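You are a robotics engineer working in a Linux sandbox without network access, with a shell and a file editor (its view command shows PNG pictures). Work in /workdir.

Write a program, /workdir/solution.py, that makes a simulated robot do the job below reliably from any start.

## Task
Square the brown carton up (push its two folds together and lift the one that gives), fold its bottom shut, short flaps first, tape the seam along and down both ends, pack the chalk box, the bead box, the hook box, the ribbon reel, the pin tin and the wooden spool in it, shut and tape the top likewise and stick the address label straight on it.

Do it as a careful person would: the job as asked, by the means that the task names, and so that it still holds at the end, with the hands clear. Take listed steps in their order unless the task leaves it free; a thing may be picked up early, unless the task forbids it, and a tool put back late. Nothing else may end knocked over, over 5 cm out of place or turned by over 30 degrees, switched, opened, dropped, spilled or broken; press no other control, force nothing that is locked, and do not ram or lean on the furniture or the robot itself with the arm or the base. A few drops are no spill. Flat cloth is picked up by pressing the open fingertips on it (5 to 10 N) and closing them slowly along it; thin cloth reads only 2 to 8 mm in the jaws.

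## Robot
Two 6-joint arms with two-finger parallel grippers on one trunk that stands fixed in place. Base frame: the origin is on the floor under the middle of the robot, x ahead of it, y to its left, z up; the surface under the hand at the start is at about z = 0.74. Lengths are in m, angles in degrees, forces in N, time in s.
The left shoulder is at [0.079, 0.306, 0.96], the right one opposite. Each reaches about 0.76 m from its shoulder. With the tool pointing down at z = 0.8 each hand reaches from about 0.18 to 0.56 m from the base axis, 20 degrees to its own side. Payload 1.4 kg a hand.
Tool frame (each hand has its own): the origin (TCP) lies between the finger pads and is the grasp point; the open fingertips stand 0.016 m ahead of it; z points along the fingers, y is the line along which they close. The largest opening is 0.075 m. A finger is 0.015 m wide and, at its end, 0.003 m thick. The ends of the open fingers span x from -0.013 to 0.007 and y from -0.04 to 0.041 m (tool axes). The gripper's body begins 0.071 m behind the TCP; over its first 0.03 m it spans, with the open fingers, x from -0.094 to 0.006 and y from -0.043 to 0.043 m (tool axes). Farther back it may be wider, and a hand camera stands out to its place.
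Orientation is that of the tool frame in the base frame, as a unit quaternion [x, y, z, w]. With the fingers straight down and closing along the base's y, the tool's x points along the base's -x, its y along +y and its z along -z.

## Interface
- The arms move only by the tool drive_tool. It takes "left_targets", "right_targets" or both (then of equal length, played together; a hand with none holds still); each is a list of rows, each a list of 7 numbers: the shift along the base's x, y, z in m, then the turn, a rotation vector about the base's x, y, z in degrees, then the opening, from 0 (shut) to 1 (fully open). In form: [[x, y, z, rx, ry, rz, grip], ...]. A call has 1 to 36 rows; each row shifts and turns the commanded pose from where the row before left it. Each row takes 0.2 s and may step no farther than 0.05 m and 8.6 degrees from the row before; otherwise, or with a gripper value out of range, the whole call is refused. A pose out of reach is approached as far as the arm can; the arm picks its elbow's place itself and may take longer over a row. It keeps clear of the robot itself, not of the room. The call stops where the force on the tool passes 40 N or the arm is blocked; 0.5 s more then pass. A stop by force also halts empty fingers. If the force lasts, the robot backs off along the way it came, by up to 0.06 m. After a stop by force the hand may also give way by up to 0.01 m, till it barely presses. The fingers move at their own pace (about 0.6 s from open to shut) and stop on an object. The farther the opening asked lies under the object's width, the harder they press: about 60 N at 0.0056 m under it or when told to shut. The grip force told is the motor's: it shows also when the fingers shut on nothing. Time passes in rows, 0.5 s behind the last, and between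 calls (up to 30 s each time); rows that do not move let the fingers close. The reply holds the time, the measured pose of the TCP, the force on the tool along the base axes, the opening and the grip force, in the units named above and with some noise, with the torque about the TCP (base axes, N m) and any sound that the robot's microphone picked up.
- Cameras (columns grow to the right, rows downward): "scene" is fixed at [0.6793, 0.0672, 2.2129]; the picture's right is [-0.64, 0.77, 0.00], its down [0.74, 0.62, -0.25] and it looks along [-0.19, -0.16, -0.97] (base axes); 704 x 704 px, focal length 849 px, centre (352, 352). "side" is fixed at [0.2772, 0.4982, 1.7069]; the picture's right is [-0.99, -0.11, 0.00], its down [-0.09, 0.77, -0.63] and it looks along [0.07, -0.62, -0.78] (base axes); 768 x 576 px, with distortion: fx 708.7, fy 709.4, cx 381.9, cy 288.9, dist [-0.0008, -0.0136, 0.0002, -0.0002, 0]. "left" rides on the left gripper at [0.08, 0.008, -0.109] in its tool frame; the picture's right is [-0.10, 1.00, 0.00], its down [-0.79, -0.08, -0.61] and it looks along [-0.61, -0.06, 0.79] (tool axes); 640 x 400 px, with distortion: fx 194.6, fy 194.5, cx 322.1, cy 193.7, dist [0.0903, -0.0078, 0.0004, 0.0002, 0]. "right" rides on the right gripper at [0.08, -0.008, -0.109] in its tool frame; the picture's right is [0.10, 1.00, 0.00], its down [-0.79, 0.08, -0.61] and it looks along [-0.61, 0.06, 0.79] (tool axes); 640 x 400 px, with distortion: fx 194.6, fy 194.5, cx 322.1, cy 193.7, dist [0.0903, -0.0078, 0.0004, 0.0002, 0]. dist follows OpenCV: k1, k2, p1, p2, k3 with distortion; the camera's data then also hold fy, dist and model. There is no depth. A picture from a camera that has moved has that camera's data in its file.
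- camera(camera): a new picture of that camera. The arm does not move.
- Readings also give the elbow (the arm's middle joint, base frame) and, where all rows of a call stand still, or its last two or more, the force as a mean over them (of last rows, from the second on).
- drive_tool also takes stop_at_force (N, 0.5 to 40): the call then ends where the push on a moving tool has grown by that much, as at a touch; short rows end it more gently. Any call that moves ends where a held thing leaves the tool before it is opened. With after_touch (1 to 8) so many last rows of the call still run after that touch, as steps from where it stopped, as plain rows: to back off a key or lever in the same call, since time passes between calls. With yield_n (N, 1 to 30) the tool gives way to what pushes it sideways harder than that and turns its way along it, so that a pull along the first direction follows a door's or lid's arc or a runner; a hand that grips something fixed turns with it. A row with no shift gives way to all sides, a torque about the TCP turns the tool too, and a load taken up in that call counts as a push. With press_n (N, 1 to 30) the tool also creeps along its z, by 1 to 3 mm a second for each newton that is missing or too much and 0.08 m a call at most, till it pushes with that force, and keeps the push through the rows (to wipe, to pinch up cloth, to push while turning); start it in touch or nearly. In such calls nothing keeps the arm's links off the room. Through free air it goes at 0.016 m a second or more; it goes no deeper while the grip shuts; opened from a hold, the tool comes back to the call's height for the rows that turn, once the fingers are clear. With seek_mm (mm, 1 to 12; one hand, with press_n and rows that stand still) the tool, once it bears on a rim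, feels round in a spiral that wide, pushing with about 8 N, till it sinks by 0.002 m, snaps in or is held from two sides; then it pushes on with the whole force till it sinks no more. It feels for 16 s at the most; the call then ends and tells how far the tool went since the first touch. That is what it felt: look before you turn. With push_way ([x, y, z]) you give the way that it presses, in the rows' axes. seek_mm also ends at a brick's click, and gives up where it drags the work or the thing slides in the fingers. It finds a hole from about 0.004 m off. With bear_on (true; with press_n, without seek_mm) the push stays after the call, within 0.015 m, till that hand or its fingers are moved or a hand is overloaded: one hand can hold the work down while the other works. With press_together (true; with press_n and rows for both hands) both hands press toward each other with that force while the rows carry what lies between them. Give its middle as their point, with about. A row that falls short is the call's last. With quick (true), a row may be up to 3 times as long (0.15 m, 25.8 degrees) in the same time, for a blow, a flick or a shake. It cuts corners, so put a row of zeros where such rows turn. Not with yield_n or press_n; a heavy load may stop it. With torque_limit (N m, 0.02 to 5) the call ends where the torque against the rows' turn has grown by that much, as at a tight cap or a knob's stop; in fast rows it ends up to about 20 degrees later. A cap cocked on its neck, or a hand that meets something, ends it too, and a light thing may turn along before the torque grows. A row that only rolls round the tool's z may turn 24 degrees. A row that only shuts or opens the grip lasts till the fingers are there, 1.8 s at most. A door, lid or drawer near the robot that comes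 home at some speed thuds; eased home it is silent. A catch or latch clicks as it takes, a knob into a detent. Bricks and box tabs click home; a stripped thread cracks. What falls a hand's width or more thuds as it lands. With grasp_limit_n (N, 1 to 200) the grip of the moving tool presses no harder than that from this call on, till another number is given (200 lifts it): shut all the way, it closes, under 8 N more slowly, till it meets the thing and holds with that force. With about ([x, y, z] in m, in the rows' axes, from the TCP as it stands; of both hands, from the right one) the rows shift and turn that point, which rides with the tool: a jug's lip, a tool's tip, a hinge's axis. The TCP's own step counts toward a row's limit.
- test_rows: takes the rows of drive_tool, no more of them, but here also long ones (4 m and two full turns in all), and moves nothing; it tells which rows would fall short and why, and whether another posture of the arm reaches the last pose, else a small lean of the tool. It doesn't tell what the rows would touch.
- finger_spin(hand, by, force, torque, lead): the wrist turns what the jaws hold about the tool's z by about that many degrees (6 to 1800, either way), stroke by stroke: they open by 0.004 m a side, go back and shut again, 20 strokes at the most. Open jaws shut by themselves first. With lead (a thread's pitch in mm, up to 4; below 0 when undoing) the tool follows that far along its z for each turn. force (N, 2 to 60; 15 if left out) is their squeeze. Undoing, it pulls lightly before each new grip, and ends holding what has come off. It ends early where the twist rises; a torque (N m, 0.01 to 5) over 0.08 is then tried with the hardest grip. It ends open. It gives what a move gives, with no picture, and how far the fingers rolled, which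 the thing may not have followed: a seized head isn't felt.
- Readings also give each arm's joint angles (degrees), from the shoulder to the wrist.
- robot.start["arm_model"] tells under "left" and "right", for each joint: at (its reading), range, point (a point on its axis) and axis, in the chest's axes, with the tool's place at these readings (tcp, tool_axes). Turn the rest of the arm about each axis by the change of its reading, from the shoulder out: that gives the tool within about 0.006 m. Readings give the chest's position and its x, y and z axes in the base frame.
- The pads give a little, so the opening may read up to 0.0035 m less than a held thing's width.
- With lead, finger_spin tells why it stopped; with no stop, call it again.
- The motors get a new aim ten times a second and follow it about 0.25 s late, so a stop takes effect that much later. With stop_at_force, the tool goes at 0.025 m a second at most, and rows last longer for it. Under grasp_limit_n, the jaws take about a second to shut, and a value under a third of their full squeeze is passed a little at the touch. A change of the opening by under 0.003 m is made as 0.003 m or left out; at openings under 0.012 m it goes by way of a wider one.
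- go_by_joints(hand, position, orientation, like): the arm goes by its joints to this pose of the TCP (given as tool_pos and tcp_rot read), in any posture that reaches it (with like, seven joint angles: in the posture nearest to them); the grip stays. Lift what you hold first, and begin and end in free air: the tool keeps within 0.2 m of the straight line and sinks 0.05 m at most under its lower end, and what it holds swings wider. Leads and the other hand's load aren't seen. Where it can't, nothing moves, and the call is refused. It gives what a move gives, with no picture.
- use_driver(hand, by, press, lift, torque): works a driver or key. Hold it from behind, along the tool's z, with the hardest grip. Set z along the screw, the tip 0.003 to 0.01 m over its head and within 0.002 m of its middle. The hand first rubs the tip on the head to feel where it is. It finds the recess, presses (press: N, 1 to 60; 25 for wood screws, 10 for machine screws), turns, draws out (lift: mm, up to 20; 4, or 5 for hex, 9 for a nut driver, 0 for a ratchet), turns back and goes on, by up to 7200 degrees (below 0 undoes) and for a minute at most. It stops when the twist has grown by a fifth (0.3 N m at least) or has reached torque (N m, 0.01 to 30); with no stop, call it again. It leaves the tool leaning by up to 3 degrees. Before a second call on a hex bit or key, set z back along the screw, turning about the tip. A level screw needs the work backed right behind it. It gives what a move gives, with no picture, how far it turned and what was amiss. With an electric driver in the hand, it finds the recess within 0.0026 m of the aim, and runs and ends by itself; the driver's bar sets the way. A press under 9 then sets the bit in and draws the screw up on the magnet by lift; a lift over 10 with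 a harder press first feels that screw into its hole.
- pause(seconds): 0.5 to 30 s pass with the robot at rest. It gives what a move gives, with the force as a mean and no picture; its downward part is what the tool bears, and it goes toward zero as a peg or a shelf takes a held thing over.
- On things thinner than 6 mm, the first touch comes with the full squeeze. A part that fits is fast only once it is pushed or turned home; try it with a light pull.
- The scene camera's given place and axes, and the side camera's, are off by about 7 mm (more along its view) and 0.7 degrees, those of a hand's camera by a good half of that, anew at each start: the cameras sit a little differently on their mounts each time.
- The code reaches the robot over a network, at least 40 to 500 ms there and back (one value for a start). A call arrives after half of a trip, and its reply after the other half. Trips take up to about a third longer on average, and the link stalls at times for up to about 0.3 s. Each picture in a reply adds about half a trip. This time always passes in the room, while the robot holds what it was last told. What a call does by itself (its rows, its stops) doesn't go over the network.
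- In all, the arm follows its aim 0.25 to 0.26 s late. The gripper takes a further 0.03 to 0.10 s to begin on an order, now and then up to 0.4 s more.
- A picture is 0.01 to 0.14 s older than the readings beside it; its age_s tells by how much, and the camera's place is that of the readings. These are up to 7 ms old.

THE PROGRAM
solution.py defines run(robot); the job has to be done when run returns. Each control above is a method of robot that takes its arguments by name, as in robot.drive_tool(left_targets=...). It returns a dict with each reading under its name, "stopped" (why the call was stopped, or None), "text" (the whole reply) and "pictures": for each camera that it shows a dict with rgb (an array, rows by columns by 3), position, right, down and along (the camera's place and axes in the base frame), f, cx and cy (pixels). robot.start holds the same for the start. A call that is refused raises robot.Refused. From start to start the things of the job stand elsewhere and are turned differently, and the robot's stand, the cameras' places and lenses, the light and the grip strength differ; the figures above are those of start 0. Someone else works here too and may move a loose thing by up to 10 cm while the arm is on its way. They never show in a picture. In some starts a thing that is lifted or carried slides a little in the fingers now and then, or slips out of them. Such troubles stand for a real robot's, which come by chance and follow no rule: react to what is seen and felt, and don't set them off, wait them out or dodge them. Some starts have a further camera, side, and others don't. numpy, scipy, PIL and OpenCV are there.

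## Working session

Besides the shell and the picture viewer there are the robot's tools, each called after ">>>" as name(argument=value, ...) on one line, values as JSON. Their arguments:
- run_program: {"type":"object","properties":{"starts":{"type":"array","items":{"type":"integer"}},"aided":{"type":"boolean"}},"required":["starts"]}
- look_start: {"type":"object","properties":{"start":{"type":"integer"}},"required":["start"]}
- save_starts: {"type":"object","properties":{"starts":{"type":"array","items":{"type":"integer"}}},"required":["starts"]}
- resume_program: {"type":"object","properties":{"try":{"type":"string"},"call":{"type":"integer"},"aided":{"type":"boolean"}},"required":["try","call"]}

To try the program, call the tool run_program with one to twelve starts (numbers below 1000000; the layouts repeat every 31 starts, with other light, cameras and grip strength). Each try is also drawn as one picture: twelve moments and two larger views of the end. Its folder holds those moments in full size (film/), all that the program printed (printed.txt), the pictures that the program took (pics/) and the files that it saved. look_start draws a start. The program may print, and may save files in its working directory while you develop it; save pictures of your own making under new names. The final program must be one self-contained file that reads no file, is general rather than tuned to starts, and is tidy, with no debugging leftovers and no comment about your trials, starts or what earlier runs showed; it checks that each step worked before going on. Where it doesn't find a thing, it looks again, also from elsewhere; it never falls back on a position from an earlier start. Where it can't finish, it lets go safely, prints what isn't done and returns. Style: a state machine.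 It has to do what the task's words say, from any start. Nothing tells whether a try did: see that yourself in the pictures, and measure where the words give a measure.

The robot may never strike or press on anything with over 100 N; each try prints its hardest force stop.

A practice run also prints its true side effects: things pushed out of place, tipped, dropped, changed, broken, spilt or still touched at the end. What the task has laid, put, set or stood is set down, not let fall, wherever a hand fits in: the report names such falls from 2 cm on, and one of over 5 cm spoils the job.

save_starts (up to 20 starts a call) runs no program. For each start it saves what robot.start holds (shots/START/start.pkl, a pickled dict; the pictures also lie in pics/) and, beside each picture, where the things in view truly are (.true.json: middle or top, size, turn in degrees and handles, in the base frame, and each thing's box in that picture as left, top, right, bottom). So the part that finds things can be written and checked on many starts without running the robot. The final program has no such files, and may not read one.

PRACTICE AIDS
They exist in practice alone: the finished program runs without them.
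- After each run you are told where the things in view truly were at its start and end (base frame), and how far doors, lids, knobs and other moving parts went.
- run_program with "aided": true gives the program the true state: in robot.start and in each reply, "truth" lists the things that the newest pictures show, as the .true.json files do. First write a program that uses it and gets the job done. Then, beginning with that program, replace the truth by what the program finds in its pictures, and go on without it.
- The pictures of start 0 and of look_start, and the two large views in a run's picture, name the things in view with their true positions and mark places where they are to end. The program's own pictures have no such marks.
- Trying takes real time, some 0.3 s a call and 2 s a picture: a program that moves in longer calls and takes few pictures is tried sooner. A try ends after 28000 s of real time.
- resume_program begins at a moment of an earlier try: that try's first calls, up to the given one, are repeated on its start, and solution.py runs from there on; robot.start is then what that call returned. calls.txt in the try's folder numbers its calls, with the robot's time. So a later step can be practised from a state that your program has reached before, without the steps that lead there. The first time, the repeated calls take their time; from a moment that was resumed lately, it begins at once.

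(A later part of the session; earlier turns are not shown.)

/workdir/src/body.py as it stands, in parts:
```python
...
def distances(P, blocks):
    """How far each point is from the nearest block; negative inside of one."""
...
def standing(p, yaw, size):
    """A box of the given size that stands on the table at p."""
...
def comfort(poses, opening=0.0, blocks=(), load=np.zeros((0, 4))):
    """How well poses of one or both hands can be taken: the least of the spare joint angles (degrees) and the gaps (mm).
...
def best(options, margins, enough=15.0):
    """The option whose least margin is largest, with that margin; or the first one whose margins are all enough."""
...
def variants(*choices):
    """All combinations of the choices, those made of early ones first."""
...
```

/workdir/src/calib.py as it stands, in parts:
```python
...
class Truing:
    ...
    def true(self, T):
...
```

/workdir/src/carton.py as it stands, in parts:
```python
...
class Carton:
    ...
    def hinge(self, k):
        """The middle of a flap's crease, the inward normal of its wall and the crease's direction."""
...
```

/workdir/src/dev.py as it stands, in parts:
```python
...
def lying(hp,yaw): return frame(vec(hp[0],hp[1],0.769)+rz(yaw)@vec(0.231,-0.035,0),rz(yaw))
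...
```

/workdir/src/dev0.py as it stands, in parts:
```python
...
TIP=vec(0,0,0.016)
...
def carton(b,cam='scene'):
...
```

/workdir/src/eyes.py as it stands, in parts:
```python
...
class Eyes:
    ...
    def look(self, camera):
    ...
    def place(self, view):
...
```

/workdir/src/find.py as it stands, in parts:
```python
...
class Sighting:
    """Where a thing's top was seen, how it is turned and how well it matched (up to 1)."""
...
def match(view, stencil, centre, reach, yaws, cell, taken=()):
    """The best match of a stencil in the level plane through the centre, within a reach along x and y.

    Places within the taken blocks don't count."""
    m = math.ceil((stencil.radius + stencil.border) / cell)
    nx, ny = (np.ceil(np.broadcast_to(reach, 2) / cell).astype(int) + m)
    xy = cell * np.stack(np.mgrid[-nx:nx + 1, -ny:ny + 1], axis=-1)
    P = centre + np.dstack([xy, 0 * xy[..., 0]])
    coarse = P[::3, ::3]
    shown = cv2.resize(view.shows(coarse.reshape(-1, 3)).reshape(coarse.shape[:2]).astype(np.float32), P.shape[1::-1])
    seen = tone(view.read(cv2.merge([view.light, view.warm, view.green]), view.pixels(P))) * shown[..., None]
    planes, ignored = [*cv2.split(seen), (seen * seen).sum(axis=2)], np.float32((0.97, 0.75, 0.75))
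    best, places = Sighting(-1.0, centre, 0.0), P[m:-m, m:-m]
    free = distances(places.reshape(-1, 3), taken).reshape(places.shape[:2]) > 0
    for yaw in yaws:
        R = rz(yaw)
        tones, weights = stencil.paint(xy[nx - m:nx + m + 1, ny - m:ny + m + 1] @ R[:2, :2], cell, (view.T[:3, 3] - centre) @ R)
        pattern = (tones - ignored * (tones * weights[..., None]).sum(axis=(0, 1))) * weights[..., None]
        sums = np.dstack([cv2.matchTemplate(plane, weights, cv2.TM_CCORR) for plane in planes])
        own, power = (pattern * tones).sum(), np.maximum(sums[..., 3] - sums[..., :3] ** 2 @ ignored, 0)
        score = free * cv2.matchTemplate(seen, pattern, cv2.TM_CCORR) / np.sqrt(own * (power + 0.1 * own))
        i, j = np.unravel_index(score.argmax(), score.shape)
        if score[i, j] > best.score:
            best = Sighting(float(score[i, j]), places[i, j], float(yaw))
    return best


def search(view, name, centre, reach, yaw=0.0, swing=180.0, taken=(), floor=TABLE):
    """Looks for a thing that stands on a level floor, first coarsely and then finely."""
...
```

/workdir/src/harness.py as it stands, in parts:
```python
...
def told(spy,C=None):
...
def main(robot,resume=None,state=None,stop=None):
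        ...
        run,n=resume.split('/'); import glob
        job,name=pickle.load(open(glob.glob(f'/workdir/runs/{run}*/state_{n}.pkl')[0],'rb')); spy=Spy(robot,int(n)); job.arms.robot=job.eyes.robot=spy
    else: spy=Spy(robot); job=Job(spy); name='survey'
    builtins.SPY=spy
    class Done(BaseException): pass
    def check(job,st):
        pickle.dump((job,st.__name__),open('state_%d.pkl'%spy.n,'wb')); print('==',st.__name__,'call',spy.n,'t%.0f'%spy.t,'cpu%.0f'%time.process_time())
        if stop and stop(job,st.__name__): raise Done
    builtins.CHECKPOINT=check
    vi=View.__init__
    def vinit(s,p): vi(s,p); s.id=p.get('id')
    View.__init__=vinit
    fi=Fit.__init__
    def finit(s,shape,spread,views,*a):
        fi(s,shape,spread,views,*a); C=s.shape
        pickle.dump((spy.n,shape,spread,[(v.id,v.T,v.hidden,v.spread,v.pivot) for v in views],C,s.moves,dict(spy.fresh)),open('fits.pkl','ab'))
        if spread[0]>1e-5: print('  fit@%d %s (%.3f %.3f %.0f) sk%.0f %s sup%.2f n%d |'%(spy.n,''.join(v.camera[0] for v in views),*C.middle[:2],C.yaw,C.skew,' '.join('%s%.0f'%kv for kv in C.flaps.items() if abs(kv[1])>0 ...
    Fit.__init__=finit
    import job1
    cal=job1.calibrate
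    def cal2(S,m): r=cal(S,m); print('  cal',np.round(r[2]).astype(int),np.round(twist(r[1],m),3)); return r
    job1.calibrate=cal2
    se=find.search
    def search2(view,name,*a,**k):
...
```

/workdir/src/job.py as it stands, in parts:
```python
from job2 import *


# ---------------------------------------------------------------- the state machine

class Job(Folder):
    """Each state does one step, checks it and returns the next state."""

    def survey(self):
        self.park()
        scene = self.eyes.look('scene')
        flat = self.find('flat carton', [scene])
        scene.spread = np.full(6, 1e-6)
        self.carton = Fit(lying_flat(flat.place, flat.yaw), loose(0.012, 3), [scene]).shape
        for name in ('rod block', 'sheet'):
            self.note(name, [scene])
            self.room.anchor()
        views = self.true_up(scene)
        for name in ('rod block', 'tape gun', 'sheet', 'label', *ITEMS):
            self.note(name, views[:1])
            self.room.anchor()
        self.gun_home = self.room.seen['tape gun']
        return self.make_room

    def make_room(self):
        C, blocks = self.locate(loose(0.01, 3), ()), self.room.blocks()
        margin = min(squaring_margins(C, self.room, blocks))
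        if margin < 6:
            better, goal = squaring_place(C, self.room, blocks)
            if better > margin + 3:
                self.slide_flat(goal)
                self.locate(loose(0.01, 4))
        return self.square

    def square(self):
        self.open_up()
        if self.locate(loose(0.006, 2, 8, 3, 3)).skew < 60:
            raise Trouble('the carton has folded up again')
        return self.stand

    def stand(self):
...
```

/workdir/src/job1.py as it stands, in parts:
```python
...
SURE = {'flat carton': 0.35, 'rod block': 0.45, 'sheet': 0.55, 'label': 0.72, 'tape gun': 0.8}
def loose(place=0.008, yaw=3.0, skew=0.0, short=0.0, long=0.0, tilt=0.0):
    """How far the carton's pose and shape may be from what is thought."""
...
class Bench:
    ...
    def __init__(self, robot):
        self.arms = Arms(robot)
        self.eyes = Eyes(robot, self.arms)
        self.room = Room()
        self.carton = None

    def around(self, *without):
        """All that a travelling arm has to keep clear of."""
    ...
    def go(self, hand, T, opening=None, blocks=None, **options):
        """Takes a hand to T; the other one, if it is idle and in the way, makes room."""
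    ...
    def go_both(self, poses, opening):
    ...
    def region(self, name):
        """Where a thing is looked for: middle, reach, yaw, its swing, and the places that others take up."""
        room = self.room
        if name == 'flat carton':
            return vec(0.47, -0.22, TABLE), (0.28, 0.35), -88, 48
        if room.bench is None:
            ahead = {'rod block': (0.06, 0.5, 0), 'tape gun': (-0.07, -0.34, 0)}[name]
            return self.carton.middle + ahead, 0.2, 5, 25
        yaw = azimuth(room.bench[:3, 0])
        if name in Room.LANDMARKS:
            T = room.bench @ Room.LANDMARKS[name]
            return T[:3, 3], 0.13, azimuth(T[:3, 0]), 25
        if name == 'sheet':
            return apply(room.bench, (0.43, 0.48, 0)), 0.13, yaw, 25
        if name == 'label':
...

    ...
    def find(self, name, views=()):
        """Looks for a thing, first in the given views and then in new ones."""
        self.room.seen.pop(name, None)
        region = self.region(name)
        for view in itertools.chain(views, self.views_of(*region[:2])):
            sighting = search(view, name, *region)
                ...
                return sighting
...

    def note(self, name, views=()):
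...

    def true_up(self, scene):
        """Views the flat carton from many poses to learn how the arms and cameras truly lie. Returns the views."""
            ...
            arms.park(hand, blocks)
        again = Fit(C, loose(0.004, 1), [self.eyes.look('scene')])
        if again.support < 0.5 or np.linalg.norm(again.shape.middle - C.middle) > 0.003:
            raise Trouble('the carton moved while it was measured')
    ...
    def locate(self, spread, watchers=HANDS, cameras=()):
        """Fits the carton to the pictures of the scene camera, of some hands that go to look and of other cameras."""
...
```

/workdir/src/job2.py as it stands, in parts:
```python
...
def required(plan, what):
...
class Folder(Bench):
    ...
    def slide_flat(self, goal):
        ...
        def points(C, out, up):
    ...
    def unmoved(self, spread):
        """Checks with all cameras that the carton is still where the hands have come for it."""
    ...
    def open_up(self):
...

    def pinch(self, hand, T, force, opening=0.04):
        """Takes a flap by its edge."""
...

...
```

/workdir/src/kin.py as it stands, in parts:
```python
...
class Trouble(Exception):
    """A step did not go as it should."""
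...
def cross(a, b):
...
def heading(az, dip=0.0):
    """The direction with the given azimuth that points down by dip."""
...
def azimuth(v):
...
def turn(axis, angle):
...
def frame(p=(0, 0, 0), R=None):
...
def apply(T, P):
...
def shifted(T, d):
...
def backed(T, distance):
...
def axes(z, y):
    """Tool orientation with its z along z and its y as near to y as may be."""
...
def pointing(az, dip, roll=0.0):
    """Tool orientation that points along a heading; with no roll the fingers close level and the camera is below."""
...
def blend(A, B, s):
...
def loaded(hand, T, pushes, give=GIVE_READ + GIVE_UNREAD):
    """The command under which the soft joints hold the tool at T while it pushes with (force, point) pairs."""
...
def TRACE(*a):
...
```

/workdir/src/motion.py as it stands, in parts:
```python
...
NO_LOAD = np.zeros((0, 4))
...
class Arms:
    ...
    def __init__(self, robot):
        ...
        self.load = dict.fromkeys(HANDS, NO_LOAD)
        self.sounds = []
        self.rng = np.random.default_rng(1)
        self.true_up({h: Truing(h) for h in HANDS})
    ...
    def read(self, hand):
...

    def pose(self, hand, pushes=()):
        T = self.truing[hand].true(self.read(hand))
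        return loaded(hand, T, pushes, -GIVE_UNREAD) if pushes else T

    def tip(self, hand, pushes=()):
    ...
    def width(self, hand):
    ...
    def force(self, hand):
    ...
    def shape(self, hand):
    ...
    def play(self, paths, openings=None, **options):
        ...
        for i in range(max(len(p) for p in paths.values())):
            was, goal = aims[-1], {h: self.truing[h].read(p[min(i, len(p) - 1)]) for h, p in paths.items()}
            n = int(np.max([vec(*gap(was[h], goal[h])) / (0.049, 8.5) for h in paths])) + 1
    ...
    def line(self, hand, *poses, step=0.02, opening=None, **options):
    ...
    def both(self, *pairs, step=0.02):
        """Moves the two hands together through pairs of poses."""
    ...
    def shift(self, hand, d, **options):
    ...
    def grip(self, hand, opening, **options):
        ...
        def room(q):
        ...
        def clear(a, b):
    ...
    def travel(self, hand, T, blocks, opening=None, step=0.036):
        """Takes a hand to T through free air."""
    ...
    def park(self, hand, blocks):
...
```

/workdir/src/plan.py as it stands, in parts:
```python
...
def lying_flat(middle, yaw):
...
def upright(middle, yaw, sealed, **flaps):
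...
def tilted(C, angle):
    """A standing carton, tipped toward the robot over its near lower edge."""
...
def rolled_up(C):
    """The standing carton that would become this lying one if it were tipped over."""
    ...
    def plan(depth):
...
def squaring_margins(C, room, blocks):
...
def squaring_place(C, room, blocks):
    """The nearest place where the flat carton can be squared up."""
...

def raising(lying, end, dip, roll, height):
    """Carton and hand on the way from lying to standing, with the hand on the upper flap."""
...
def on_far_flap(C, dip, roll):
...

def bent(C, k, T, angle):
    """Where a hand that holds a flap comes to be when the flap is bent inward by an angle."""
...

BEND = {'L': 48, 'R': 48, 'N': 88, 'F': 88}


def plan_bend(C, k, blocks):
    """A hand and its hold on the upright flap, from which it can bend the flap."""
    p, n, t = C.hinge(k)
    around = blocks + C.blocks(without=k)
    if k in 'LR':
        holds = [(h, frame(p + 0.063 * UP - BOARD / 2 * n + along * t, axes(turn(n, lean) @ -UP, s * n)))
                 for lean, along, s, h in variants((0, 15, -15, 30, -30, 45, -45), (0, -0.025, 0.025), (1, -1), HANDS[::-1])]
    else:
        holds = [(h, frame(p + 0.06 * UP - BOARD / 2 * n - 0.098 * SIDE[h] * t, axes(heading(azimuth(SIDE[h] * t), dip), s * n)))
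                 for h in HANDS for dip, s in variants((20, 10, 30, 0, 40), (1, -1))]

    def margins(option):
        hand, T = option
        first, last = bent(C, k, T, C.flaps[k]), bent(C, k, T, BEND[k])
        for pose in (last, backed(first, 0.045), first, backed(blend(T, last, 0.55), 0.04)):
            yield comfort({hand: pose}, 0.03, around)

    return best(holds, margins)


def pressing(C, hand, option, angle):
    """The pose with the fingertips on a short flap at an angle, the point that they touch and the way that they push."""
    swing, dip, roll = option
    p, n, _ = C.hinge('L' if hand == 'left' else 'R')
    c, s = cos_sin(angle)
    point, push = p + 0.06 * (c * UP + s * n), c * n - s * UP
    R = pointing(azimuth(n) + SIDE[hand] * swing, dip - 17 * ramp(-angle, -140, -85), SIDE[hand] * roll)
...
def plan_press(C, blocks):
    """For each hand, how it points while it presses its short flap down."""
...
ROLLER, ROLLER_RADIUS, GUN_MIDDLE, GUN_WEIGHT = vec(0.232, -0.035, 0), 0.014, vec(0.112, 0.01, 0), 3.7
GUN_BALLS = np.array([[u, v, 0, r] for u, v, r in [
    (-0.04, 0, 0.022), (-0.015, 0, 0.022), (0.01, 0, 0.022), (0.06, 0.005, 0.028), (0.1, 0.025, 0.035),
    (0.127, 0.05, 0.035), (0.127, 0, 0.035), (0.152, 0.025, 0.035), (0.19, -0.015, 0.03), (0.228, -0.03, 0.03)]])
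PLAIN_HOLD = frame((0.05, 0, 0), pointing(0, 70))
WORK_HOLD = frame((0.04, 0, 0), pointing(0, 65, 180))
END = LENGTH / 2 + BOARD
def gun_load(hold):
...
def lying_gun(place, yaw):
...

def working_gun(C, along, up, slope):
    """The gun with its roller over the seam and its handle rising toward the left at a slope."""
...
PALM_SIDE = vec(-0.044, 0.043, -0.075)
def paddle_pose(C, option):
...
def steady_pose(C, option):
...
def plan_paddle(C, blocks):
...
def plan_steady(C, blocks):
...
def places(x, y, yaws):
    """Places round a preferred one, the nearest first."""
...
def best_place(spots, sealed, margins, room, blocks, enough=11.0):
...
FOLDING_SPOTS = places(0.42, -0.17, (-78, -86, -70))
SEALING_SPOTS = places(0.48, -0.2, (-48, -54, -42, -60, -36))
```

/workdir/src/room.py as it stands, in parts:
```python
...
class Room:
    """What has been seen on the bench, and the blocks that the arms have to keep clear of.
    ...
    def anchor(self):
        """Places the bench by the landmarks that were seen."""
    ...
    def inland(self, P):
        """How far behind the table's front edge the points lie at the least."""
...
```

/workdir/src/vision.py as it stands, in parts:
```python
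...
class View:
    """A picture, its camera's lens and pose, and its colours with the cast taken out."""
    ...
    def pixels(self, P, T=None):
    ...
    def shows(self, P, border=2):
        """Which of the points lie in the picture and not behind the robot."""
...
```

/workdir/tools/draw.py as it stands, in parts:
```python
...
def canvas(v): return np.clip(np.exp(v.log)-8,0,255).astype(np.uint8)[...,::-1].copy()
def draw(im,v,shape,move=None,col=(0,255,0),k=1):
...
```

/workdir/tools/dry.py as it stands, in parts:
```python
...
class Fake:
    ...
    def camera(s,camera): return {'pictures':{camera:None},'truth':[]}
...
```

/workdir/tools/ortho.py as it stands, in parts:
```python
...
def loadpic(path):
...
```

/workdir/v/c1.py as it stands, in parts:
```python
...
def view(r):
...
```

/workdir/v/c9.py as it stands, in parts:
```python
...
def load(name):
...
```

```bash
cd /workdir; python3 - <<'E'
import re
p='src/plan.py'; s=open(p).read()
a=s.index('def raising('); b=s.index('def bent(')
s=s[:a]+'''def on_far_flap(C, dip, roll, above=0.0):
    """The hand with its jaws round the edge of the far flap, or with their middle that much above it."""
    R = pointing(C.yaw + 90, dip, roll)
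    edge = C.hinge('F')[0] + FLAP * turn(C.e, C.flaps['F']) @ C.w + BOARD / 2 * C.f
    return frame(edge + 0.011 * R[:, 2] + above * cross(C.e, R[:, 2]), R)


def raising(lying, end, dip, roll, height):
    """Carton and hand on the way from lying to standing. The upper flap first rests on the lower jaw and is then held."""
    start, steps = rolled_up(lying), []
    for share, tilt, lift, above in ((0, 90, 0, 0.008), (0, 78, 0, 0.015), (0, 62, 0, 0.008), (0.15, 50, 0.7 * height, 0),
                                     (0.6, 38, height, 0), (1, 26, height, 0), (1, 14, 0.002, 0), (1, 7, 0, 0)):
        C = tilted(start.but(blend(start.T, end.T, share)), tilt)
        C = C.but(shifted(C.T, lift * UP), F=lying.flaps['F'])
        steps.append((C, on_far_flap(C, float(np.clip(94 - tilt, dip, 82)), roll, above)))
    return steps


def plan_raising(lying, end, blocks):
    def margins(option):
        steps = raising(lying, end, *option)
        yield comfort({'right': backed(steps[0][1], 0.035)}, 0.04, blocks) + 4
        for C, T in steps[::-1]:
            yield comfort({'right': T}, 0, blocks)
        for C, T in steps[3:-1]:
            yield 1000 * distances(C.points(), blocks).min()

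    return best(variants((30, 37, 44), (-90, 90), (0.02, 0.06)), margins, 8)


'''+s[b:]
open(p,'w').write(s)
p='src/find.py'; s=open(p).read()
s=s.replace('''    coarse = P[::3, ::3]
    shown = cv2.resize(view.shows(coarse.reshape(-1, 3)).reshape(coarse.shape[:2]).astype(np.float32), P.shape[1::-1])
''','''    coarse = P[1::3, 1::3].reshape(-1, 3)
    shown, free = (cv2.resize(mask.reshape(P[1::3, 1::3, 0].shape).astype(np.float32), P.shape[1::-1])
                   for mask in (view.shows(coarse), distances(coarse, taken) > 0))
''').replace('''    best, places = Sighting(-1.0, centre, 0.0), P[m:-m, m:-m]
    free = distances(places.reshape(-1, 3), taken).reshape(places.shape[:2]) > 0
''','''    best, places, free = Sighting(-1.0, centre, 0.0), P[m:-m, m:-m], free[m:-m, m:-m]
''')
open(p,'w').write(s)
E
cat v/rooms.py v/p3.py; cat > v/f1.py <<'E'
import sys,pickle,glob,json; sys.path[:0]=['/workdir/src','/workdir/tools']
from eyes import *
from draw import *
from ortho import loadpic
def loadall(p):
    f=open(p,'rb'); o=[]
    try:
        while 1: o.append(pickle.load(f))
    except EOFError: return o
def pics(d): return [p for p in sorted(glob.glob(d+'/pics/*.png'),key=lambda p:int(p.split('/')[-1].split('_')[0])) if '/000_' not in p]
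def mkview(d,r):
    v=View(loadpic(pics(d)[r[0]-1])); v.T,v.hidden,v.spread,v.pivot=r[1:]; v.path=pics(d)[r[0]-1]; return v
def getfit(run,n,k=0):
    d=glob.glob('/workdir/runs/%s*'%run)[0]
    r=[r for r in loadall(d+'/fits.pkl') if r[0]==n][k]
    return r[1],r[2],[mkview(d,x) for x in r[3]],r[4],r[5],r[6]
def show(views,C,moves,G=None,k=2,out='/workdir/v/a.png',W=700):
    ims=[]
    for v,m in zip(views,moves):
        uv=v.pixels(C.points()); lo=np.clip(uv.min(0)-25,0,v.size).astype(int); hi=np.clip(uv.max(0)+25,0,v.size).astype(int)
        k=min(W/(hi[0]-lo[0]),W*0.8/(hi[1]-lo[1]))
        im=cv2.resize(canvas(v),None,fx=k,fy=k,interpolation=cv2.INTER_CUBIC)
        if G is not None: draw(im,v,G,None,(0,0,255),k)
        draw(im,v,C,m,k=k); im=im[int(lo[1]*k):int(hi[1]*k),int(lo[0]*k):int(hi[0]*k)]
        ims.append(np.pad(im,((0,int(W*0.8)+2-im.shape[0]),(0,4),(0,0))))
    cv2.imwrite(out,np.hstack(ims))
if __name__=='__main__':
    G,sp,views,C,moves,t=getfit(sys.argv[1],int(sys.argv[2]),int(sys.argv[3]) if len(sys.argv)>3 else 0)
    show(views,C,moves,W=700 if len(views)<3 else 560)
E
python3 v/f1.py 073_start4 4
```

```text
import sys,pickle,time; sys.path.insert(0,'/workdir/src'); sys.path.insert(0,'/workdir/v')
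from room import *
from lay import things
from c1 import flat
np.set_printoptions(precision=3,suppress=True,linewidth=200)
OUT=pickle.load(open('/workdir/v/d5.pkl','rb'))
def room(s):
    R=Room(); T=things(s)
    for n,S in OUT[s].items():
        t=T.get('address label' if n=='label' else n)
        if t and n!='rod block': R.seen[n]=Sighting(1,vec(*t['centre'][:2],t['foot_top_z'][1]),t['yaw'])
        elif S.score>{'tape gun':0.8,'rod block':0.45,'sheet':0.5}.get(n,9): R.seen[n]=S
    R.anchor()
    if 'tape gun' not in R.seen: G=R.bench@R.LANDMARKS['tape gun']; R.seen['tape gun']=Sighting(1,G[:3,3]+0.057*UP,azimuth(G[:3,0]))
    return R
if __name__=='__main__':
    for s in range(31): R=room(s); print(s,R.bench[:2,3],round(azimuth(R.bench[:3,0])),len(R.seen),end=' | ')
    T=frame((0.4,-0.2,0.9),pointing(10,60)); B=R.blocks(); t=time.time()
    for i in range(1000): comfort({'right':T},0,B)
    print(time.time()-t,len(B),pointing(20,50,30)-axes(heading(20,50),heading(110))@rz(30))
from rooms import *
from plan import *
def fmt(m,C): return '%3d (%.2f %.2f %d)'%(m,*C.middle[:2],C.yaw)
for s in range(31):
    t=time.time(); R=room(s); B=R.blocks(); C=flat(s)
    ms,G=squaring_place(C,R,B); md,(_,dep)=plan_slide(C,G,B); t1=time.time()-t
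    _,(pin,lif)=plan_squaring(G,B)
    m1,P1=best_place(FOLDING_SPOTS,False,short_flap_margins,R,B)
    mr,o=plan_raising(G.but(skew=85),P1,R,B)
    print('%2d'%s,fmt(0,C),fmt(ms,G),'drag %d %.2f'%(md,dep),'pin',pin[1],np.round(pin[0][:,2]@G.T[:3,:3]/-pin[0][2,2],2)[::2],np.round(lif[0][:,0]@G.w),'raise %d'%mr,o,'%.0fs'%t1)
```

View /workdir/v/a.png

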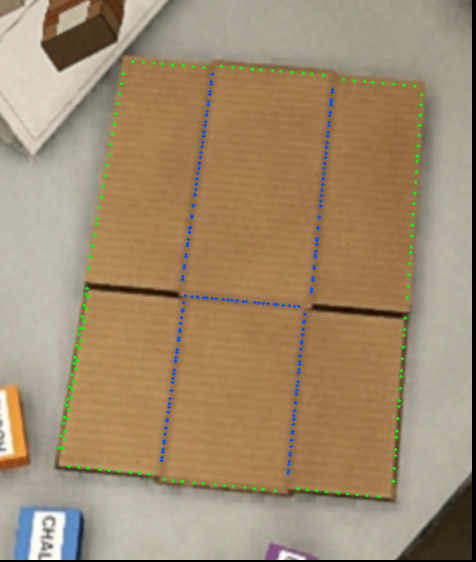

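```bash
cd /workdir; python3 - <<'E'
p='src/motion.py'; s=open(p).read()
s=s.replace('''        self.sounds = []
''','''        self.weight = dict.fromkeys(HANDS, (0.0, TIP))
        self.sounds = []
''').replace('''    def pose(self, hand, pushes=()):
        T = self.truing[hand].true(self.read(hand))
        return loaded(hand, T, pushes, -GIVE_UNREAD) if pushes else T
''','''    def bearing(self, hand, T):
        weight, point = self.weight[hand]
        return [(weight * UP, apply(T, point))]

    def pose(self, hand, pushes=()):
        T = self.truing[hand].true(self.read(hand))
        return loaded(hand, T, [*pushes, *self.bearing(hand, T)], -GIVE_UNREAD)

    def aim(self, hand, T):
        return self.truing[hand].read(loaded(hand, T, self.bearing(hand, T)))
''').replace("{h: self.truing[h].read(p[min(i, len(p) - 1)]) for h, p in paths.items()}","{h: self.aim(h, p[min(i, len(p) - 1)]) for h, p in paths.items()}")
open(p,'w').write(s)

p='src/plan.py'; s=open(p).read()
a=s.index("BEND = {"); b=s.index('def pressing(')
s=s[:a]+'''BEND = {'L': 48, 'R': 48, 'N': 88, 'F': 88}


def flap_hold(C, k, hand, lean, along, s):
    """The hand on an upright flap: from above on a short one, from the side on a long one."""
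    p, n, t = C.hinge(k)
    if k in 'LR':
        return frame(p + 0.063 * UP - BOARD / 2 * n + along * t, axes(turn(n, lean) @ -UP, s * n))
    return frame(p + 0.06 * UP - BOARD / 2 * n - along * SIDE[hand] * t, axes(heading(azimuth(SIDE[hand] * t), lean), s * n))


def plan_bend(C, k, blocks, goal=None):
    """A hand and its hold on a flap, with which it can draw the carton to the goal and bend the flap."""
    goal = goal or C
    here, there = (blocks + c.blocks(without=k) for c in (C, goal))
    if k in 'LR':
        holds = variants(HANDS[::-1], (0, 15, -15, 30, -30, 45, -45), (0, -0.025, 0.025), (1, -1))
    else:
        holds = [(hand, *hold) for hand in HANDS for hold in variants((20, 10, 30, 0, 40), [0.098], (1, -1))]

    def margins(hold):
        first, last, left = (bent(c, k, flap_hold(c, k, *hold), a) for c, a in ((C, C.flaps[k]), (goal, BEND[k]), (goal, 0.55 * BEND[k])))
        for pose, around in ((last, there), (backed(first, 0.045), here), (first, here), (backed(left, 0.04), there)):
            yield comfort({hold[0]: pose}, 0.03, around)

    return best(holds, margins)


'''+s[b:]
s=s.replace('''def working_gun(''','''def gun_margins(G, hold, blocks):
    for T in (G @ hold, backed(G @ hold, 0.08)):
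        yield comfort({'right': T}, 0.05, blocks)


def gun_rest(home, room, blocks):
    """Where the gun can lie near its home so that it can be taken with either hold."""
    def margins(spot):
        G = lying_gun(*spot)
        P = apply(G, GUN_BALLS[:, :3])
        yield 1000 * min((distances(P, blocks) - GUN_BALLS[:, 3]).min() - 0.01, room.inland(P) - 0.01)
        for hold in (WORK_HOLD, PLAIN_HOLD):
            yield from gun_margins(G, hold, blocks)

    margin, spot = best(places(home.place[0] - 0.02, home.place[1] + 0.02, (30, 38, 46, 54, 62, 70)), margins, 10)
    return margin, lying_gun(*spot)


def working_gun(''')
open(p,'w').write(s)

p='src/job2.py'; s=open(p).read()
a=s.index("    def pinch(")
s=s[:a]+'''    def pinch(self, hand, force):
        self.arms.grip(hand, 0, grasp_limit_n=force)
        if not 0.0008 < self.arms.width(hand) < 0.008:
            raise Trouble('the fingers missed the flap')

    def let_go(self, hand, opening=0.03, back=0.045):
        self.arms.grip(hand, opening)
        self.arms.line(hand, backed(self.arms.cmd[hand], back))

    def raise_up(self, goal):
        """Stands the lying carton on its far end at the goal, squared."""
        arms, C = self.arms, self.carton
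        goal = goal.but(shifted(goal.T, (0 if C.sealed else 0.018) * goal.e))
        option = required(plan_raising(C, goal, self.room.blocks()), 'stand the carton up')
        TRACE('raise', option)
        self.go('right', backed(raising(C, goal, *option)[0][1], 0.04), 0.036)
        steps = raising(self.unmoved(loose(0.004, 1.5, 2, 1, 2)), goal, *option)
        path = [T for _, T in steps]
        arms.line('right', *path[:2], step=0.01)
        arms.line('right', path[2], step=0.01, opening=0.022)
        self.pinch('right', 30)
        arms.line('right', *path[3:], step=0.012)
        leaning = steps[-1][0]
        self.carton = leaning.but(skew=90 if C.sealed else 78)
        self.carton = self.carton.but(shifted(leaning.T, leaning.hinge('F')[0] - self.carton.hinge('F')[0]))
        for _ in range(0 if C.sealed else 4):
            C = self.locate(loose(0.008, 3, 8, 1, 3, 2), ['left'], ['right'])
            if abs(C.skew - 90) < 2:
                break
            shear = -(WIDTH * C.g @ C.e + math.copysign(0.002, C.g @ C.e)) * heading(C.yaw)
            T = on_far_flap(leaning, 74, option[1])
            leaning = leaning.but(shifted(leaning.T, shear))
            arms.line('right', shifted(T, -0.008 * C.f), shifted(T, shear - 0.008 * C.f), on_far_flap(leaning, 82, option[1]), step=0.008)
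            self.carton = C.but(skew=90)
        arms.line('right', shifted(arms.cmd['right'], 0.02 * leaning.f - 0.008 * UP), step=0.005, opening=0.03)
        self.let_go('right')
        self.carton = tilted(self.carton, -math.degrees(math.asin(self.carton.f[2])))
        self.carton = upright(self.carton.middle, self.carton.yaw, C.sealed)

    def bend(self, k, angle, goal=None):
        """Pinches a flap, draws the carton by it to the goal, if any, and bends it on its crease."""
        arms, C = self.arms, self.carton
        hold = required(plan_bend(C, k, self.room.blocks(), goal), 'bend a flap')
        hand = hold[0]
        TRACE('bend', k, hold)
        self.go(hand, backed(bent(C, k, flap_hold(C, k, *hold), C.flaps[k]), 0.045), 0.035)
        C = self.unmoved(loose(0.004, 1.5, 1.5, 3, 3))
        arms.line(hand, bent(C, k, flap_hold(C, k, *hold), C.flaps[k]), step=0.012)
        self.pinch(hand, 40 if k in 'LR' else 60)
        lift = 0.005 if k in 'LR' else 0.002
        arms.shift(hand, lift * UP)
        C = C.but(goal.T) if goal else C

        def arc(a, b, lift):
            return [shifted(bent(C, k, flap_hold(C, k, *hold), x), lift * UP) for x in np.linspace(a, b, int(abs(b - a) / 6) + 2)]

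        arms.line(hand, *arc(C.flaps[k], angle, lift), *arc(angle, 0.53 * angle, 0), step=0.008)
        self.carton = C.but(**{k: 0.48 * angle})
        self.let_go(hand, 0.028)

    def press_short_flaps(self, angles):
        """Presses both short flaps down into the carton, so far that they spring back to about level."""
        arms, C = self.arms, self.carton
        plans = required(plan_press(C, self.room.blocks()), 'press the short flaps')
        TRACE('press', plans, angles)

        def poses(angles, force, up=0.0):
            spots = {h: pressing(C, h, plans[h], a) for h, a in zip(HANDS, angles)}
            return {h: loaded(h, shifted(T, up * UP), [(force * push, point)]) for h, (T, point, push) in spots.items()}

        self.go_both(poses([C.flaps[k] - 22 for k in 'LR'], 0), 0)
        C = self.unmoved(loose(0.004, 1.5, 1.5, 4, 2))
        start, end = vec(C.flaps['L'], C.flaps['R']), vec(angles['L'], angles['R'])
        arms.both(poses(start - 5, 0), *[poses(a, 4) for a in np.linspace(start + 5, end, 16)], step=0.006)
        for h, k in zip(HANDS, 'LR'):
            T, point, push = pressing(C, h, plans[h], angles[k])
            TRACE(h, (arms.tip(h, [(4 * push, point)]) - apply(T, TIP)) @ push, arms.force(h))
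        PEEK(self)
        arms.both(*[poses(a, 4) for a in np.linspace(end, end - 50, 5)], poses((70, 70), 0), poses((60, 60), 0, 0.07), step=0.012)
        self.carton = C.but(L=angles['L'] - 62, R=angles['R'] - 62)
'''
open(p,'w').write(s)

open('src/job3.py','w').write('''from job2 import *


# ---------------------------------------------------------------- working with the tape gun

ROLL_FORCE, CLEAR = 6.5, END + ROLLER_RADIUS


class Taper(Folder):
    """The moves with the tape gun."""

    def lift_gun(self, hold):
        arms = self.arms
        seen = self.approach('right', 'tape gun', lambda seen: backed(lying_gun(seen.place, seen.yaw) @ hold, 0.1), 0.055)
        T = lying_gun(seen.place, seen.yaw) @ hold
        arms.line('right', backed(T, 0.05), T, step=0.012)
        arms.grip('right', 0, grasp_limit_n=200)
        if not 0.014 < arms.width('right') < 0.026:
            raise Trouble('the fingers missed the handle of the tape gun')
        PEEK(self, 'right')
        del self.room.seen['tape gun']
        self.hold, arms.load['right'] = hold, gun_load(hold)
        arms.weight['right'] = GUN_WEIGHT, apply(inv(hold), GUN_MIDDLE)
        arms.shift('right', 0.05 * UP, step=0.008)
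        PEEK(self, 'right')

    def lay_gun(self, G):
        arms, T = self.arms, G @ self.hold
        self.go('right', shifted(T, 0.05 * UP), step=0.025)
        arms.line('right', shifted(T, 0.002 * UP), step=0.007)
        PEEK(self, 'right')
        arms.weight['right'], arms.load['right'], self.hold = (0.0, TIP), NO_LOAD, None
        self.room.seen['tape gun'] = Sighting(1.0, G[:3, 3] + 0.028 * UP, azimuth(G[:3, 0]))
        arms.line('right', T)
        self.let_go('right', 0.05, 0.08)

    def roll(self, *spots, step=0.006):
        """Takes the roller through spots: along the seam, above the top, the gun's slope, and its push along and down."""
        C, path = self.carton, []
        for along, up, slope, push, down in spots:
            G = working_gun(C, along, up, slope)
            pushes = [(push * C.e - down * UP, apply(G, ROLLER))]
            path.append(loaded('right', G @ self.hold, pushes))
        self.arms.sounds.clear()
        self.arms.line('right', *path, step=step)
        G = self.arms.pose('right', pushes) @ inv(self.hold)
        TRACE('roll', vec(*spots[-1]), (apply(G, ROLLER) - C.top) @ C.T[:3, :3], round(math.degrees(math.atan2(-G[2, 0], G[:3, 0] @ C.e))), self.arms.sounds)
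        return self.arms.sounds

    def hold_down(self, T, point, force):
        """Lowers the left hand to T and presses down there with a point of it."""
        self.arms.line('left', T, loaded('left', T, [(-force * UP, apply(T, point))]), step=0.007)
        TRACE('hold', apply(self.arms.pose('left', [(-force * UP, apply(T, point))]), point) - apply(T, point), self.arms.force('left'))

    def tape_seam(self):
        arms, C, blocks = self.arms, self.carton, self.room.blocks()
        paddle = required(plan_paddle(C, blocks), 'hold the flaps down')
        self.go('right', working_gun(C, 0.18, 0.0, 88) @ self.hold, step=0.025)
        arms.travel('left', shifted(paddle_pose(C, paddle), 0.085 * UP), self.around(), 0)
        C = self.unmoved(loose(0.004, 1.5, 1, 3, 4))
        self.hold_down(paddle_pose(C, paddle), PALM_SIDE, 22)
        self.carton = C.but(L=90, R=90, N=88, F=88)
        C = self.locate(loose(0.006, 2, 1, 0, 4), (), ['left'])
        if min(C.flaps.values()) < 80:
            raise Trouble('the long flaps do not go down')
        self.roll((0.15, -0.06, 88, 0, 0), (CLEAR, -0.06, 88, 0, 0), step=0.012)
        PEEK(self)
        self.roll((CLEAR, -0.06, 88, -ROLL_FORCE, 0))
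        PEEK(self)
        for z in (-0.048, -0.036, -0.024, -0.008):
            self.roll((CLEAR, z, 88, -ROLL_FORCE, -1))
        self.roll((CLEAR, -0.004, 88, -1, -1), (CLEAR, 0.012, 88, 0, -1), (0.112, 0.02, 88, -1, 0), (0.102, 0.016, 88, -1, 0))
        self.roll((0.102, 0.014, 88, -1, ROLL_FORCE))
        self.roll((0.05, 0.014, 88, -1, ROLL_FORCE))
        PEEK(self, 'left')
        steady = steady_pose(C, required(plan_steady(C, blocks), 'hold the carton'))
        arms.line('left', paddle_pose(C, paddle), shifted(paddle_pose(C, paddle), 0.04 * UP), step=0.01)
        arms.travel('left', shifted(steady, 0.035 * UP), self.around())
        self.hold_down(shifted(steady, 0.004 * UP), TIP, 16)
        for along, slope in ((0, 78), (-0.04, 60), (-0.075, 52), (-0.104, 46)):
            self.roll((along, 0.014, slope, -1, ROLL_FORCE))
        PEEK(self)
        self.roll((-0.106, 0.014, 45, -1, 0), (-CLEAR - 0.004, 0.012, 40, -1, 0), (-CLEAR - 0.004, -0.012, 38, 0, 1))
        self.roll((-CLEAR, -0.012, 38, ROLL_FORCE, 1))
        for z in (-0.024, -0.036, -0.048, -0.058):
            self.roll((-CLEAR, z, 38, ROLL_FORCE, 1))
        PEEK(self, 'left')
        for slope in range(46, 75, 4):
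            if 'snap' in self.roll((-CLEAR, -0.056, slope, 2, 1)):
                break
        PEEK(self, 'left')
        self.roll((-0.15, -0.05, 60, 0, 0), (-0.16, 0.05, 65, 0, 0), step=0.012)
        self.roll((-0.02, 0.08, 70, 0, 0), step=0.02)
        arms.line('left', steady, shifted(steady, 0.045 * UP), step=0.01)
''')

p='src/job1.py'; s=open(p).read()
s=s.replace('''        self.carton = None

''','''        self.carton = self.hold = None

''').replace('''    def true_up(self, scene):''','''    def approach(self, hand, name, hover, opening):
        """Takes a hand over a thing and looks again from there, following the thing if it has been moved."""
        for _ in range(4):
            was = self.room.seen[name]
            self.go(hand, hover(was), opening)
            seen = search(self.eyes.look(hand), name, was.place, 0.02, was.yaw, 15)
            if seen.score > SURE.get(name, 0.6) and np.linalg.norm(seen.place - was.place) < 0.015:
                self.room.seen[name] = seen
                return seen
            self.park()
            self.note(name)
        raise Trouble('the %s is not where it was seen' % name)

    def true_up(self, scene):''').replace('''        if name in Room.LANDMARKS:
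''','''        if name == 'tape gun' and name in room.seen:
            return room.seen[name].place, 0.15, room.seen[name].yaw, 60
        if name in Room.LANDMARKS:
''').replace('''        self.room.seen.pop(name, None)
        region = self.region(name)
''','''        region = self.region(name)
''').replace("Fit(C, loose(0.004, 1), [self.eyes.look('scene')])","Fit(C, loose(0.006, 1.5), [self.eyes.look('scene')])").replace("C.middle) > 0.003","C.middle) > 0.004")
open(p,'w').write(s)

open('src/job.py','w').write('''from job3 import *


# ---------------------------------------------------------------- the state machine

class Job(Taper):
    """Each state does one step, checks it and returns the next state."""

    def survey(self):
        self.park()
        scene = self.eyes.look('scene')
        flat = self.find('flat carton', [scene])
        scene.spread = vec(0, 0, 0.015, 0, 0, 0) + 1e-6
        fit = Fit(lying_flat(flat.place, flat.yaw), loose(0.012, 3), [scene])
        self.carton, self.eyes.scene_move = fit.shape, fit.moves[0] @ self.eyes.scene_move
        self.eyes.place(scene)
        for name in ('rod block', 'sheet'):
            self.note(name, [scene])
            self.room.anchor()
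        views = self.true_up(scene)
        for name in ('rod block', 'tape gun', 'sheet', 'label', *ITEMS):
            self.note(name, views[:1])
            self.room.anchor()
        self.gun_home = self.room.seen['tape gun']
        return self.make_room

    def make_room(self):
        C, blocks = self.locate(loose(0.01, 3), ()), self.room.blocks()
        margin = min(squaring_margins(C, self.room, blocks))
        if margin < 6:
            better, goal = squaring_place(C, self.room, blocks)
            if better > margin + 3:
                self.slide_flat(goal)
                self.locate(loose(0.01, 4))
        return self.square

    def square(self):
        self.open_up()
        if self.locate(loose(0.006, 2, 8, 3, 3)).skew < 55:
            raise Trouble('the carton has folded up again')
        return self.stand

    def spot(self, spots, margins, what):
        goal = required(best_place(spots, self.carton.sealed, margins, self.room, self.room.blocks()), what)
        TRACE('goal', goal.middle, goal.yaw)
        return goal

    def stand(self):
        self.raise_up(self.spot(FOLDING_SPOTS, short_flap_margins, 'fold the flaps'))
        self.locate(loose(0.008, 3, 4, 3, 4))
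        return self.fold_short

    def fold_short(self):
        for k in 'NF':
            if self.carton.flaps[k] > 2.2:
                self.bend(k, -10)
                self.locate(loose(0.008, 3, 3, 2, 5))
        for k in 'RL':
            self.bend(k, BEND[k])
            self.locate(loose(0.008, 3, 3, 6, 2))
        angles = {'L': 144, 'R': 144}
        for _ in range(3):
            self.press_short_flaps(angles)
            C = self.locate(loose(0.008, 3, 2, 8, 2))
            if min(C.flaps[k] for k in 'LR') > 78:
                return self.fold_long
            angles = {k: min(160, a + np.clip(84 - C.flaps[k], 0, 10)) for k, a in angles.items()}
        raise Trouble('the short flaps do not stay down')

    def fold_long(self):
        goal = self.spot(SEALING_SPOTS, sealing_margins, 'tape the seam')
        for k in 'NF':
            self.bend(k, BEND[k], goal)
            self.locate(loose(0.01, 4, 1.5, 3, 8))
        return self.take_gun

    def take_gun(self):
        seen = self.room.seen['tape gun']
        if min(gun_margins(lying_gun(seen.place, seen.yaw), WORK_HOLD, self.around('tape gun'))) < 3:
            rest = required(gun_rest(self.gun_home, self.room, self.around('tape gun')), 'turn the tape gun round')
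            TRACE('rest', rest[:2, 3], azimuth(rest[:3, 0]))
            self.lift_gun(PLAIN_HOLD)
            self.lay_gun(rest)
        self.lift_gun(WORK_HOLD)
        return self.tape

    def tape(self):
        self.tape_seam()
        self.locate(loose(0.008, 3, 1, 0, 6), ['left'])
        return self.rest_gun

    def rest_gun(self):
        self.lay_gun(required(gun_rest(self.gun_home, self.room, self.around()), 'lay the tape gun down'))
        return self.turn_over

    def turn_over(self):
        return None

    def run(self, state):
        while state:
            CHECKPOINT(self, state)
            state = state()
''')
p='src/harness.py'; s=open(p).read()
s=s.replace('''    builtins.CHECKPOINT=check
''','''    builtins.CHECKPOINT=check
    def peek(job,cam='scene'):
        spy.camera(camera=cam); g=spy.fresh.get('red tape gun'); x=''
        if g and job.hold is not None:
            G=job.arms.pose('right')@inv(job.hold); x='gun err(uvw) %s y%s t%s | est y%.0f t%.0f'%(np.round((apply(inv(G),g['centre'])-(.0937,.0165,0))*1000).astype(int),g.get('yaw'),g.get('tilt'),azimuth(G[:3,0]),math.degrees(math.acos(G[2,2])))
        print('  peek@%d'%spy.n,told(spy,job.carton),x)
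    builtins.PEEK=peek
''')
open(p,'w').write(s)
E
cat > v/p3.py <<'E'
from rooms import *
from plan import *
def fmt(m,C): return '%3d (%.2f %.2f %d)'%(m,*C.middle[:2],C.yaw)
OUT={}
for s in range(31):
    t=time.time(); R=room(s); B=R.blocks(); C=flat(s)
    ms,G=squaring_place(C,R,B)
    m1,P1=best_place(FOLDING_SPOTS,False,short_flap_margins,R,B)
    mr,o=plan_raising(G.but(skew=75),P1,B)
    m2,P2=best_place(SEALING_SPOTS,False,sealing_margins,R,B)
    mb,_=plan_bend(P1.but(L=85,R=85),'N',B,P2); t1=time.time()
    mg,Gr=gun_rest(R.seen['tape gun'],R,R.blocks('tape gun')+P2.blocks())
    OUT[s]=G,P1,P2,Gr
    print('%2d'%s,fmt(ms,G),'raise %d'%mr,o,fmt(m1,P1),'N%d'%mb,fmt(m2,P2),'gun %d'%mg,Gr[:2,3].round(2),round(azimuth(Gr[:3,0])),'%.0f %.0fs'%(t1-t,time.time()-t1))
pickle.dump(OUT,open('/workdir/v/p3.pkl','wb'))
E
cd v; python3 p3.py
```

```text
 0  14 (0.44 -0.36 -107) raise 9 (30, -90, 0.02)  11 (0.40 -0.25 -78) N14  14 (0.48 -0.20 -48) gun 16 [ 0.26 -0.62] 30 1 0s
 1  10 (0.51 -0.30 -98) raise 6 (30, 90, 0.02)   4 (0.46 -0.19 -86) N17  11 (0.52 -0.20 -48) gun 14 [ 0.45 -0.63] 30 1 0s
 2  10 (0.51 -0.18 -93) raise 4 (30, 90, 0.02)  10 (0.46 -0.13 -86) N14  13 (0.48 -0.20 -48) gun 11 [ 0.46 -0.53] 38 3 0s
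 3  13 (0.46 -0.16 -91) raise 10 (30, -90, 0.02)  12 (0.42 -0.17 -78) N14  16 (0.48 -0.20 -48) gun 10 [ 0.33 -0.47] 30 0 0s
 4  12 (0.48 -0.27 -86) raise 10 (37, -90, 0.02)  12 (0.42 -0.17 -78) N14  16 (0.48 -0.20 -48) gun 11 [ 0.36 -0.6 ] 30 0 0s
 5  15 (0.45 -0.28 -91) raise 9 (37, -90, 0.02)  13 (0.42 -0.19 -78) N14  16 (0.48 -0.20 -48) gun 13 [ 0.36 -0.57] 30 0 0s
 6  11 (0.51 -0.19 -90) raise 8 (30, -90, 0.02)  12 (0.44 -0.19 -78) N14  16 (0.48 -0.20 -48) gun 6 [ 0.39 -0.49] 30 1 0s
 7  13 (0.41 -0.21 -110) raise 10 (30, -90, 0.02)  12 (0.42 -0.17 -78) N14  16 (0.48 -0.20 -48) gun 16 [ 0.33 -0.51] 30 0 0s
 8  10 (0.50 -0.28 -94) raise 3 (37, 90, 0.02)  10 (0.46 -0.17 -78) N15  17 (0.50 -0.20 -48) gun 12 [ 0.42 -0.58] 30 1 0s
 9  15 (0.52 -0.25 -88) raise 8 (30, -90, 0.02)  10 (0.44 -0.19 -86) N15  17 (0.50 -0.20 -48) gun 11 [ 0.44 -0.58] 30 1 0s
10  15 (0.42 -0.30 -116) raise 12 (30, -90, 0.02)  13 (0.40 -0.17 -78) N14  16 (0.48 -0.20 -48) gun 20 [ 0.37 -0.6 ] 30 0 0s
11  14 (0.46 -0.11 -114) raise 10 (30, -90, 0.02)  12 (0.42 -0.17 -78) N14  16 (0.48 -0.20 -48) gun 6 [ 0.53 -0.47] 46 0 0s
12  14 (0.45 -0.25 -89) raise 11 (37, -90, 0.02)  13 (0.42 -0.19 -78) N14  16 (0.48 -0.20 -48) gun 22 [ 0.31 -0.53] 30 0 0s
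13  11 (0.43 -0.13 -93) raise 10 (30, -90, 0.02)  12 (0.42 -0.17 -78) N14  13 (0.46 -0.22 -48) gun 8 [ 0.32 -0.5 ] 30 0 0s
14  14 (0.50 -0.15 -82) raise 10 (30, -90, 0.02)  12 (0.42 -0.17 -78) N14  16 (0.48 -0.20 -48) gun 12 [ 0.36 -0.54] 30 0 0s
15  13 (0.38 -0.35 -114) raise -4 (44, -90, 0.02)  11 (0.40 -0.25 -78) N14  11 (0.44 -0.24 -54) gun 18 [ 0.24 -0.63] 30 1 0s
16  14 (0.46 -0.22 -86) raise 10 (30, -90, 0.02)  12 (0.42 -0.17 -78) N14  16 (0.48 -0.20 -48) gun 13 [ 0.37 -0.53] 30 0 0s
17  10 (0.49 -0.30 -97) raise 8 (30, -90, 0.02)  10 (0.44 -0.19 -86) N14  16 (0.48 -0.20 -48) gun 14 [ 0.38 -0.56] 30 1 0s
18  10 (0.52 -0.21 -86) raise 10 (30, -90, 0.02)  12 (0.42 -0.17 -78) N14  16 (0.48 -0.20 -48) gun 11 [ 0.36 -0.5 ] 30 0 0s
19  10 (0.45 -0.24 -94) raise 10 (30, -90, 0.02)  12 (0.42 -0.17 -78) N14  16 (0.48 -0.20 -48) gun 18 [ 0.34 -0.54] 30 1 0s
20   7 (0.46 -0.32 -83) raise 8 (37, 90, 0.06)  11 (0.38 -0.13 -78) N20  15 (0.46 -0.28 -48) gun 27 [ 0.28 -0.62] 30 1 0s
21  11 (0.47 -0.28 -112) raise 11 (30, -90, 0.02)  12 (0.42 -0.21 -78) N14  16 (0.48 -0.20 -48) gun 15 [ 0.42 -0.62] 30 0 0s
22  12 (0.43 -0.27 -94) raise 8 (30, -90, 0.02)  12 (0.42 -0.17 -78) N14  16 (0.48 -0.20 -48) gun 19 [ 0.37 -0.58] 30 1 0s
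23  14 (0.45 -0.29 -86) raise 10 (44, -90, 0.02)  12 (0.42 -0.17 -78) N14  16 (0.48 -0.20 -48) gun 23 [ 0.28 -0.55] 30 0 0s
24  11 (0.50 -0.16 -110) raise 10 (30, -90, 0.02)  12 (0.42 -0.17 -78) N14  16 (0.48 -0.20 -48) gun 12 [ 0.36 -0.51] 30 0 0s
25  10 (0.50 -0.12 -86) raise 8 (30, -90, 0.02)  12 (0.44 -0.19 -78) N14  16 (0.48 -0.20 -48) gun -5 [ 0.53 -0.44] 46 0 0s
26  14 (0.50 -0.19 -71) raise 8 (37, -90, 0.02)  12 (0.44 -0.19 -78) N14  16 (0.48 -0.20 -48) gun 10 [ 0.38 -0.52] 30 1 0s
27   4 (0.47 -0.38 -102) raise 12 (37, -90, 0.02)  11 (0.36 -0.23 -78) N20  17 (0.46 -0.28 -48) gun 26 [ 0.28 -0.63] 30 2 0s
28  11 (0.49 -0.28 -86) raise 11 (37, -90, 0.02)  13 (0.42 -0.19 -78) N14  16 (0.48 -0.20 -48) gun 22 [ 0.33 -0.56] 30 0 0s
29  15 (0.46 -0.30 -95) raise 11 (37, -90, 0.02)  13 (0.42 -0.21 -78) N15  17 (0.48 -0.22 -48) gun 22 [ 0.35 -0.59] 30 0 0s
30  15 (0.46 -0.14 -75) raise 10 (30, -90, 0.02)  12 (0.42 -0.17 -78) N14  13 (0.48 -0.20 -48) gun 4 [ 0.34 -0.47] 30 1 0s
```

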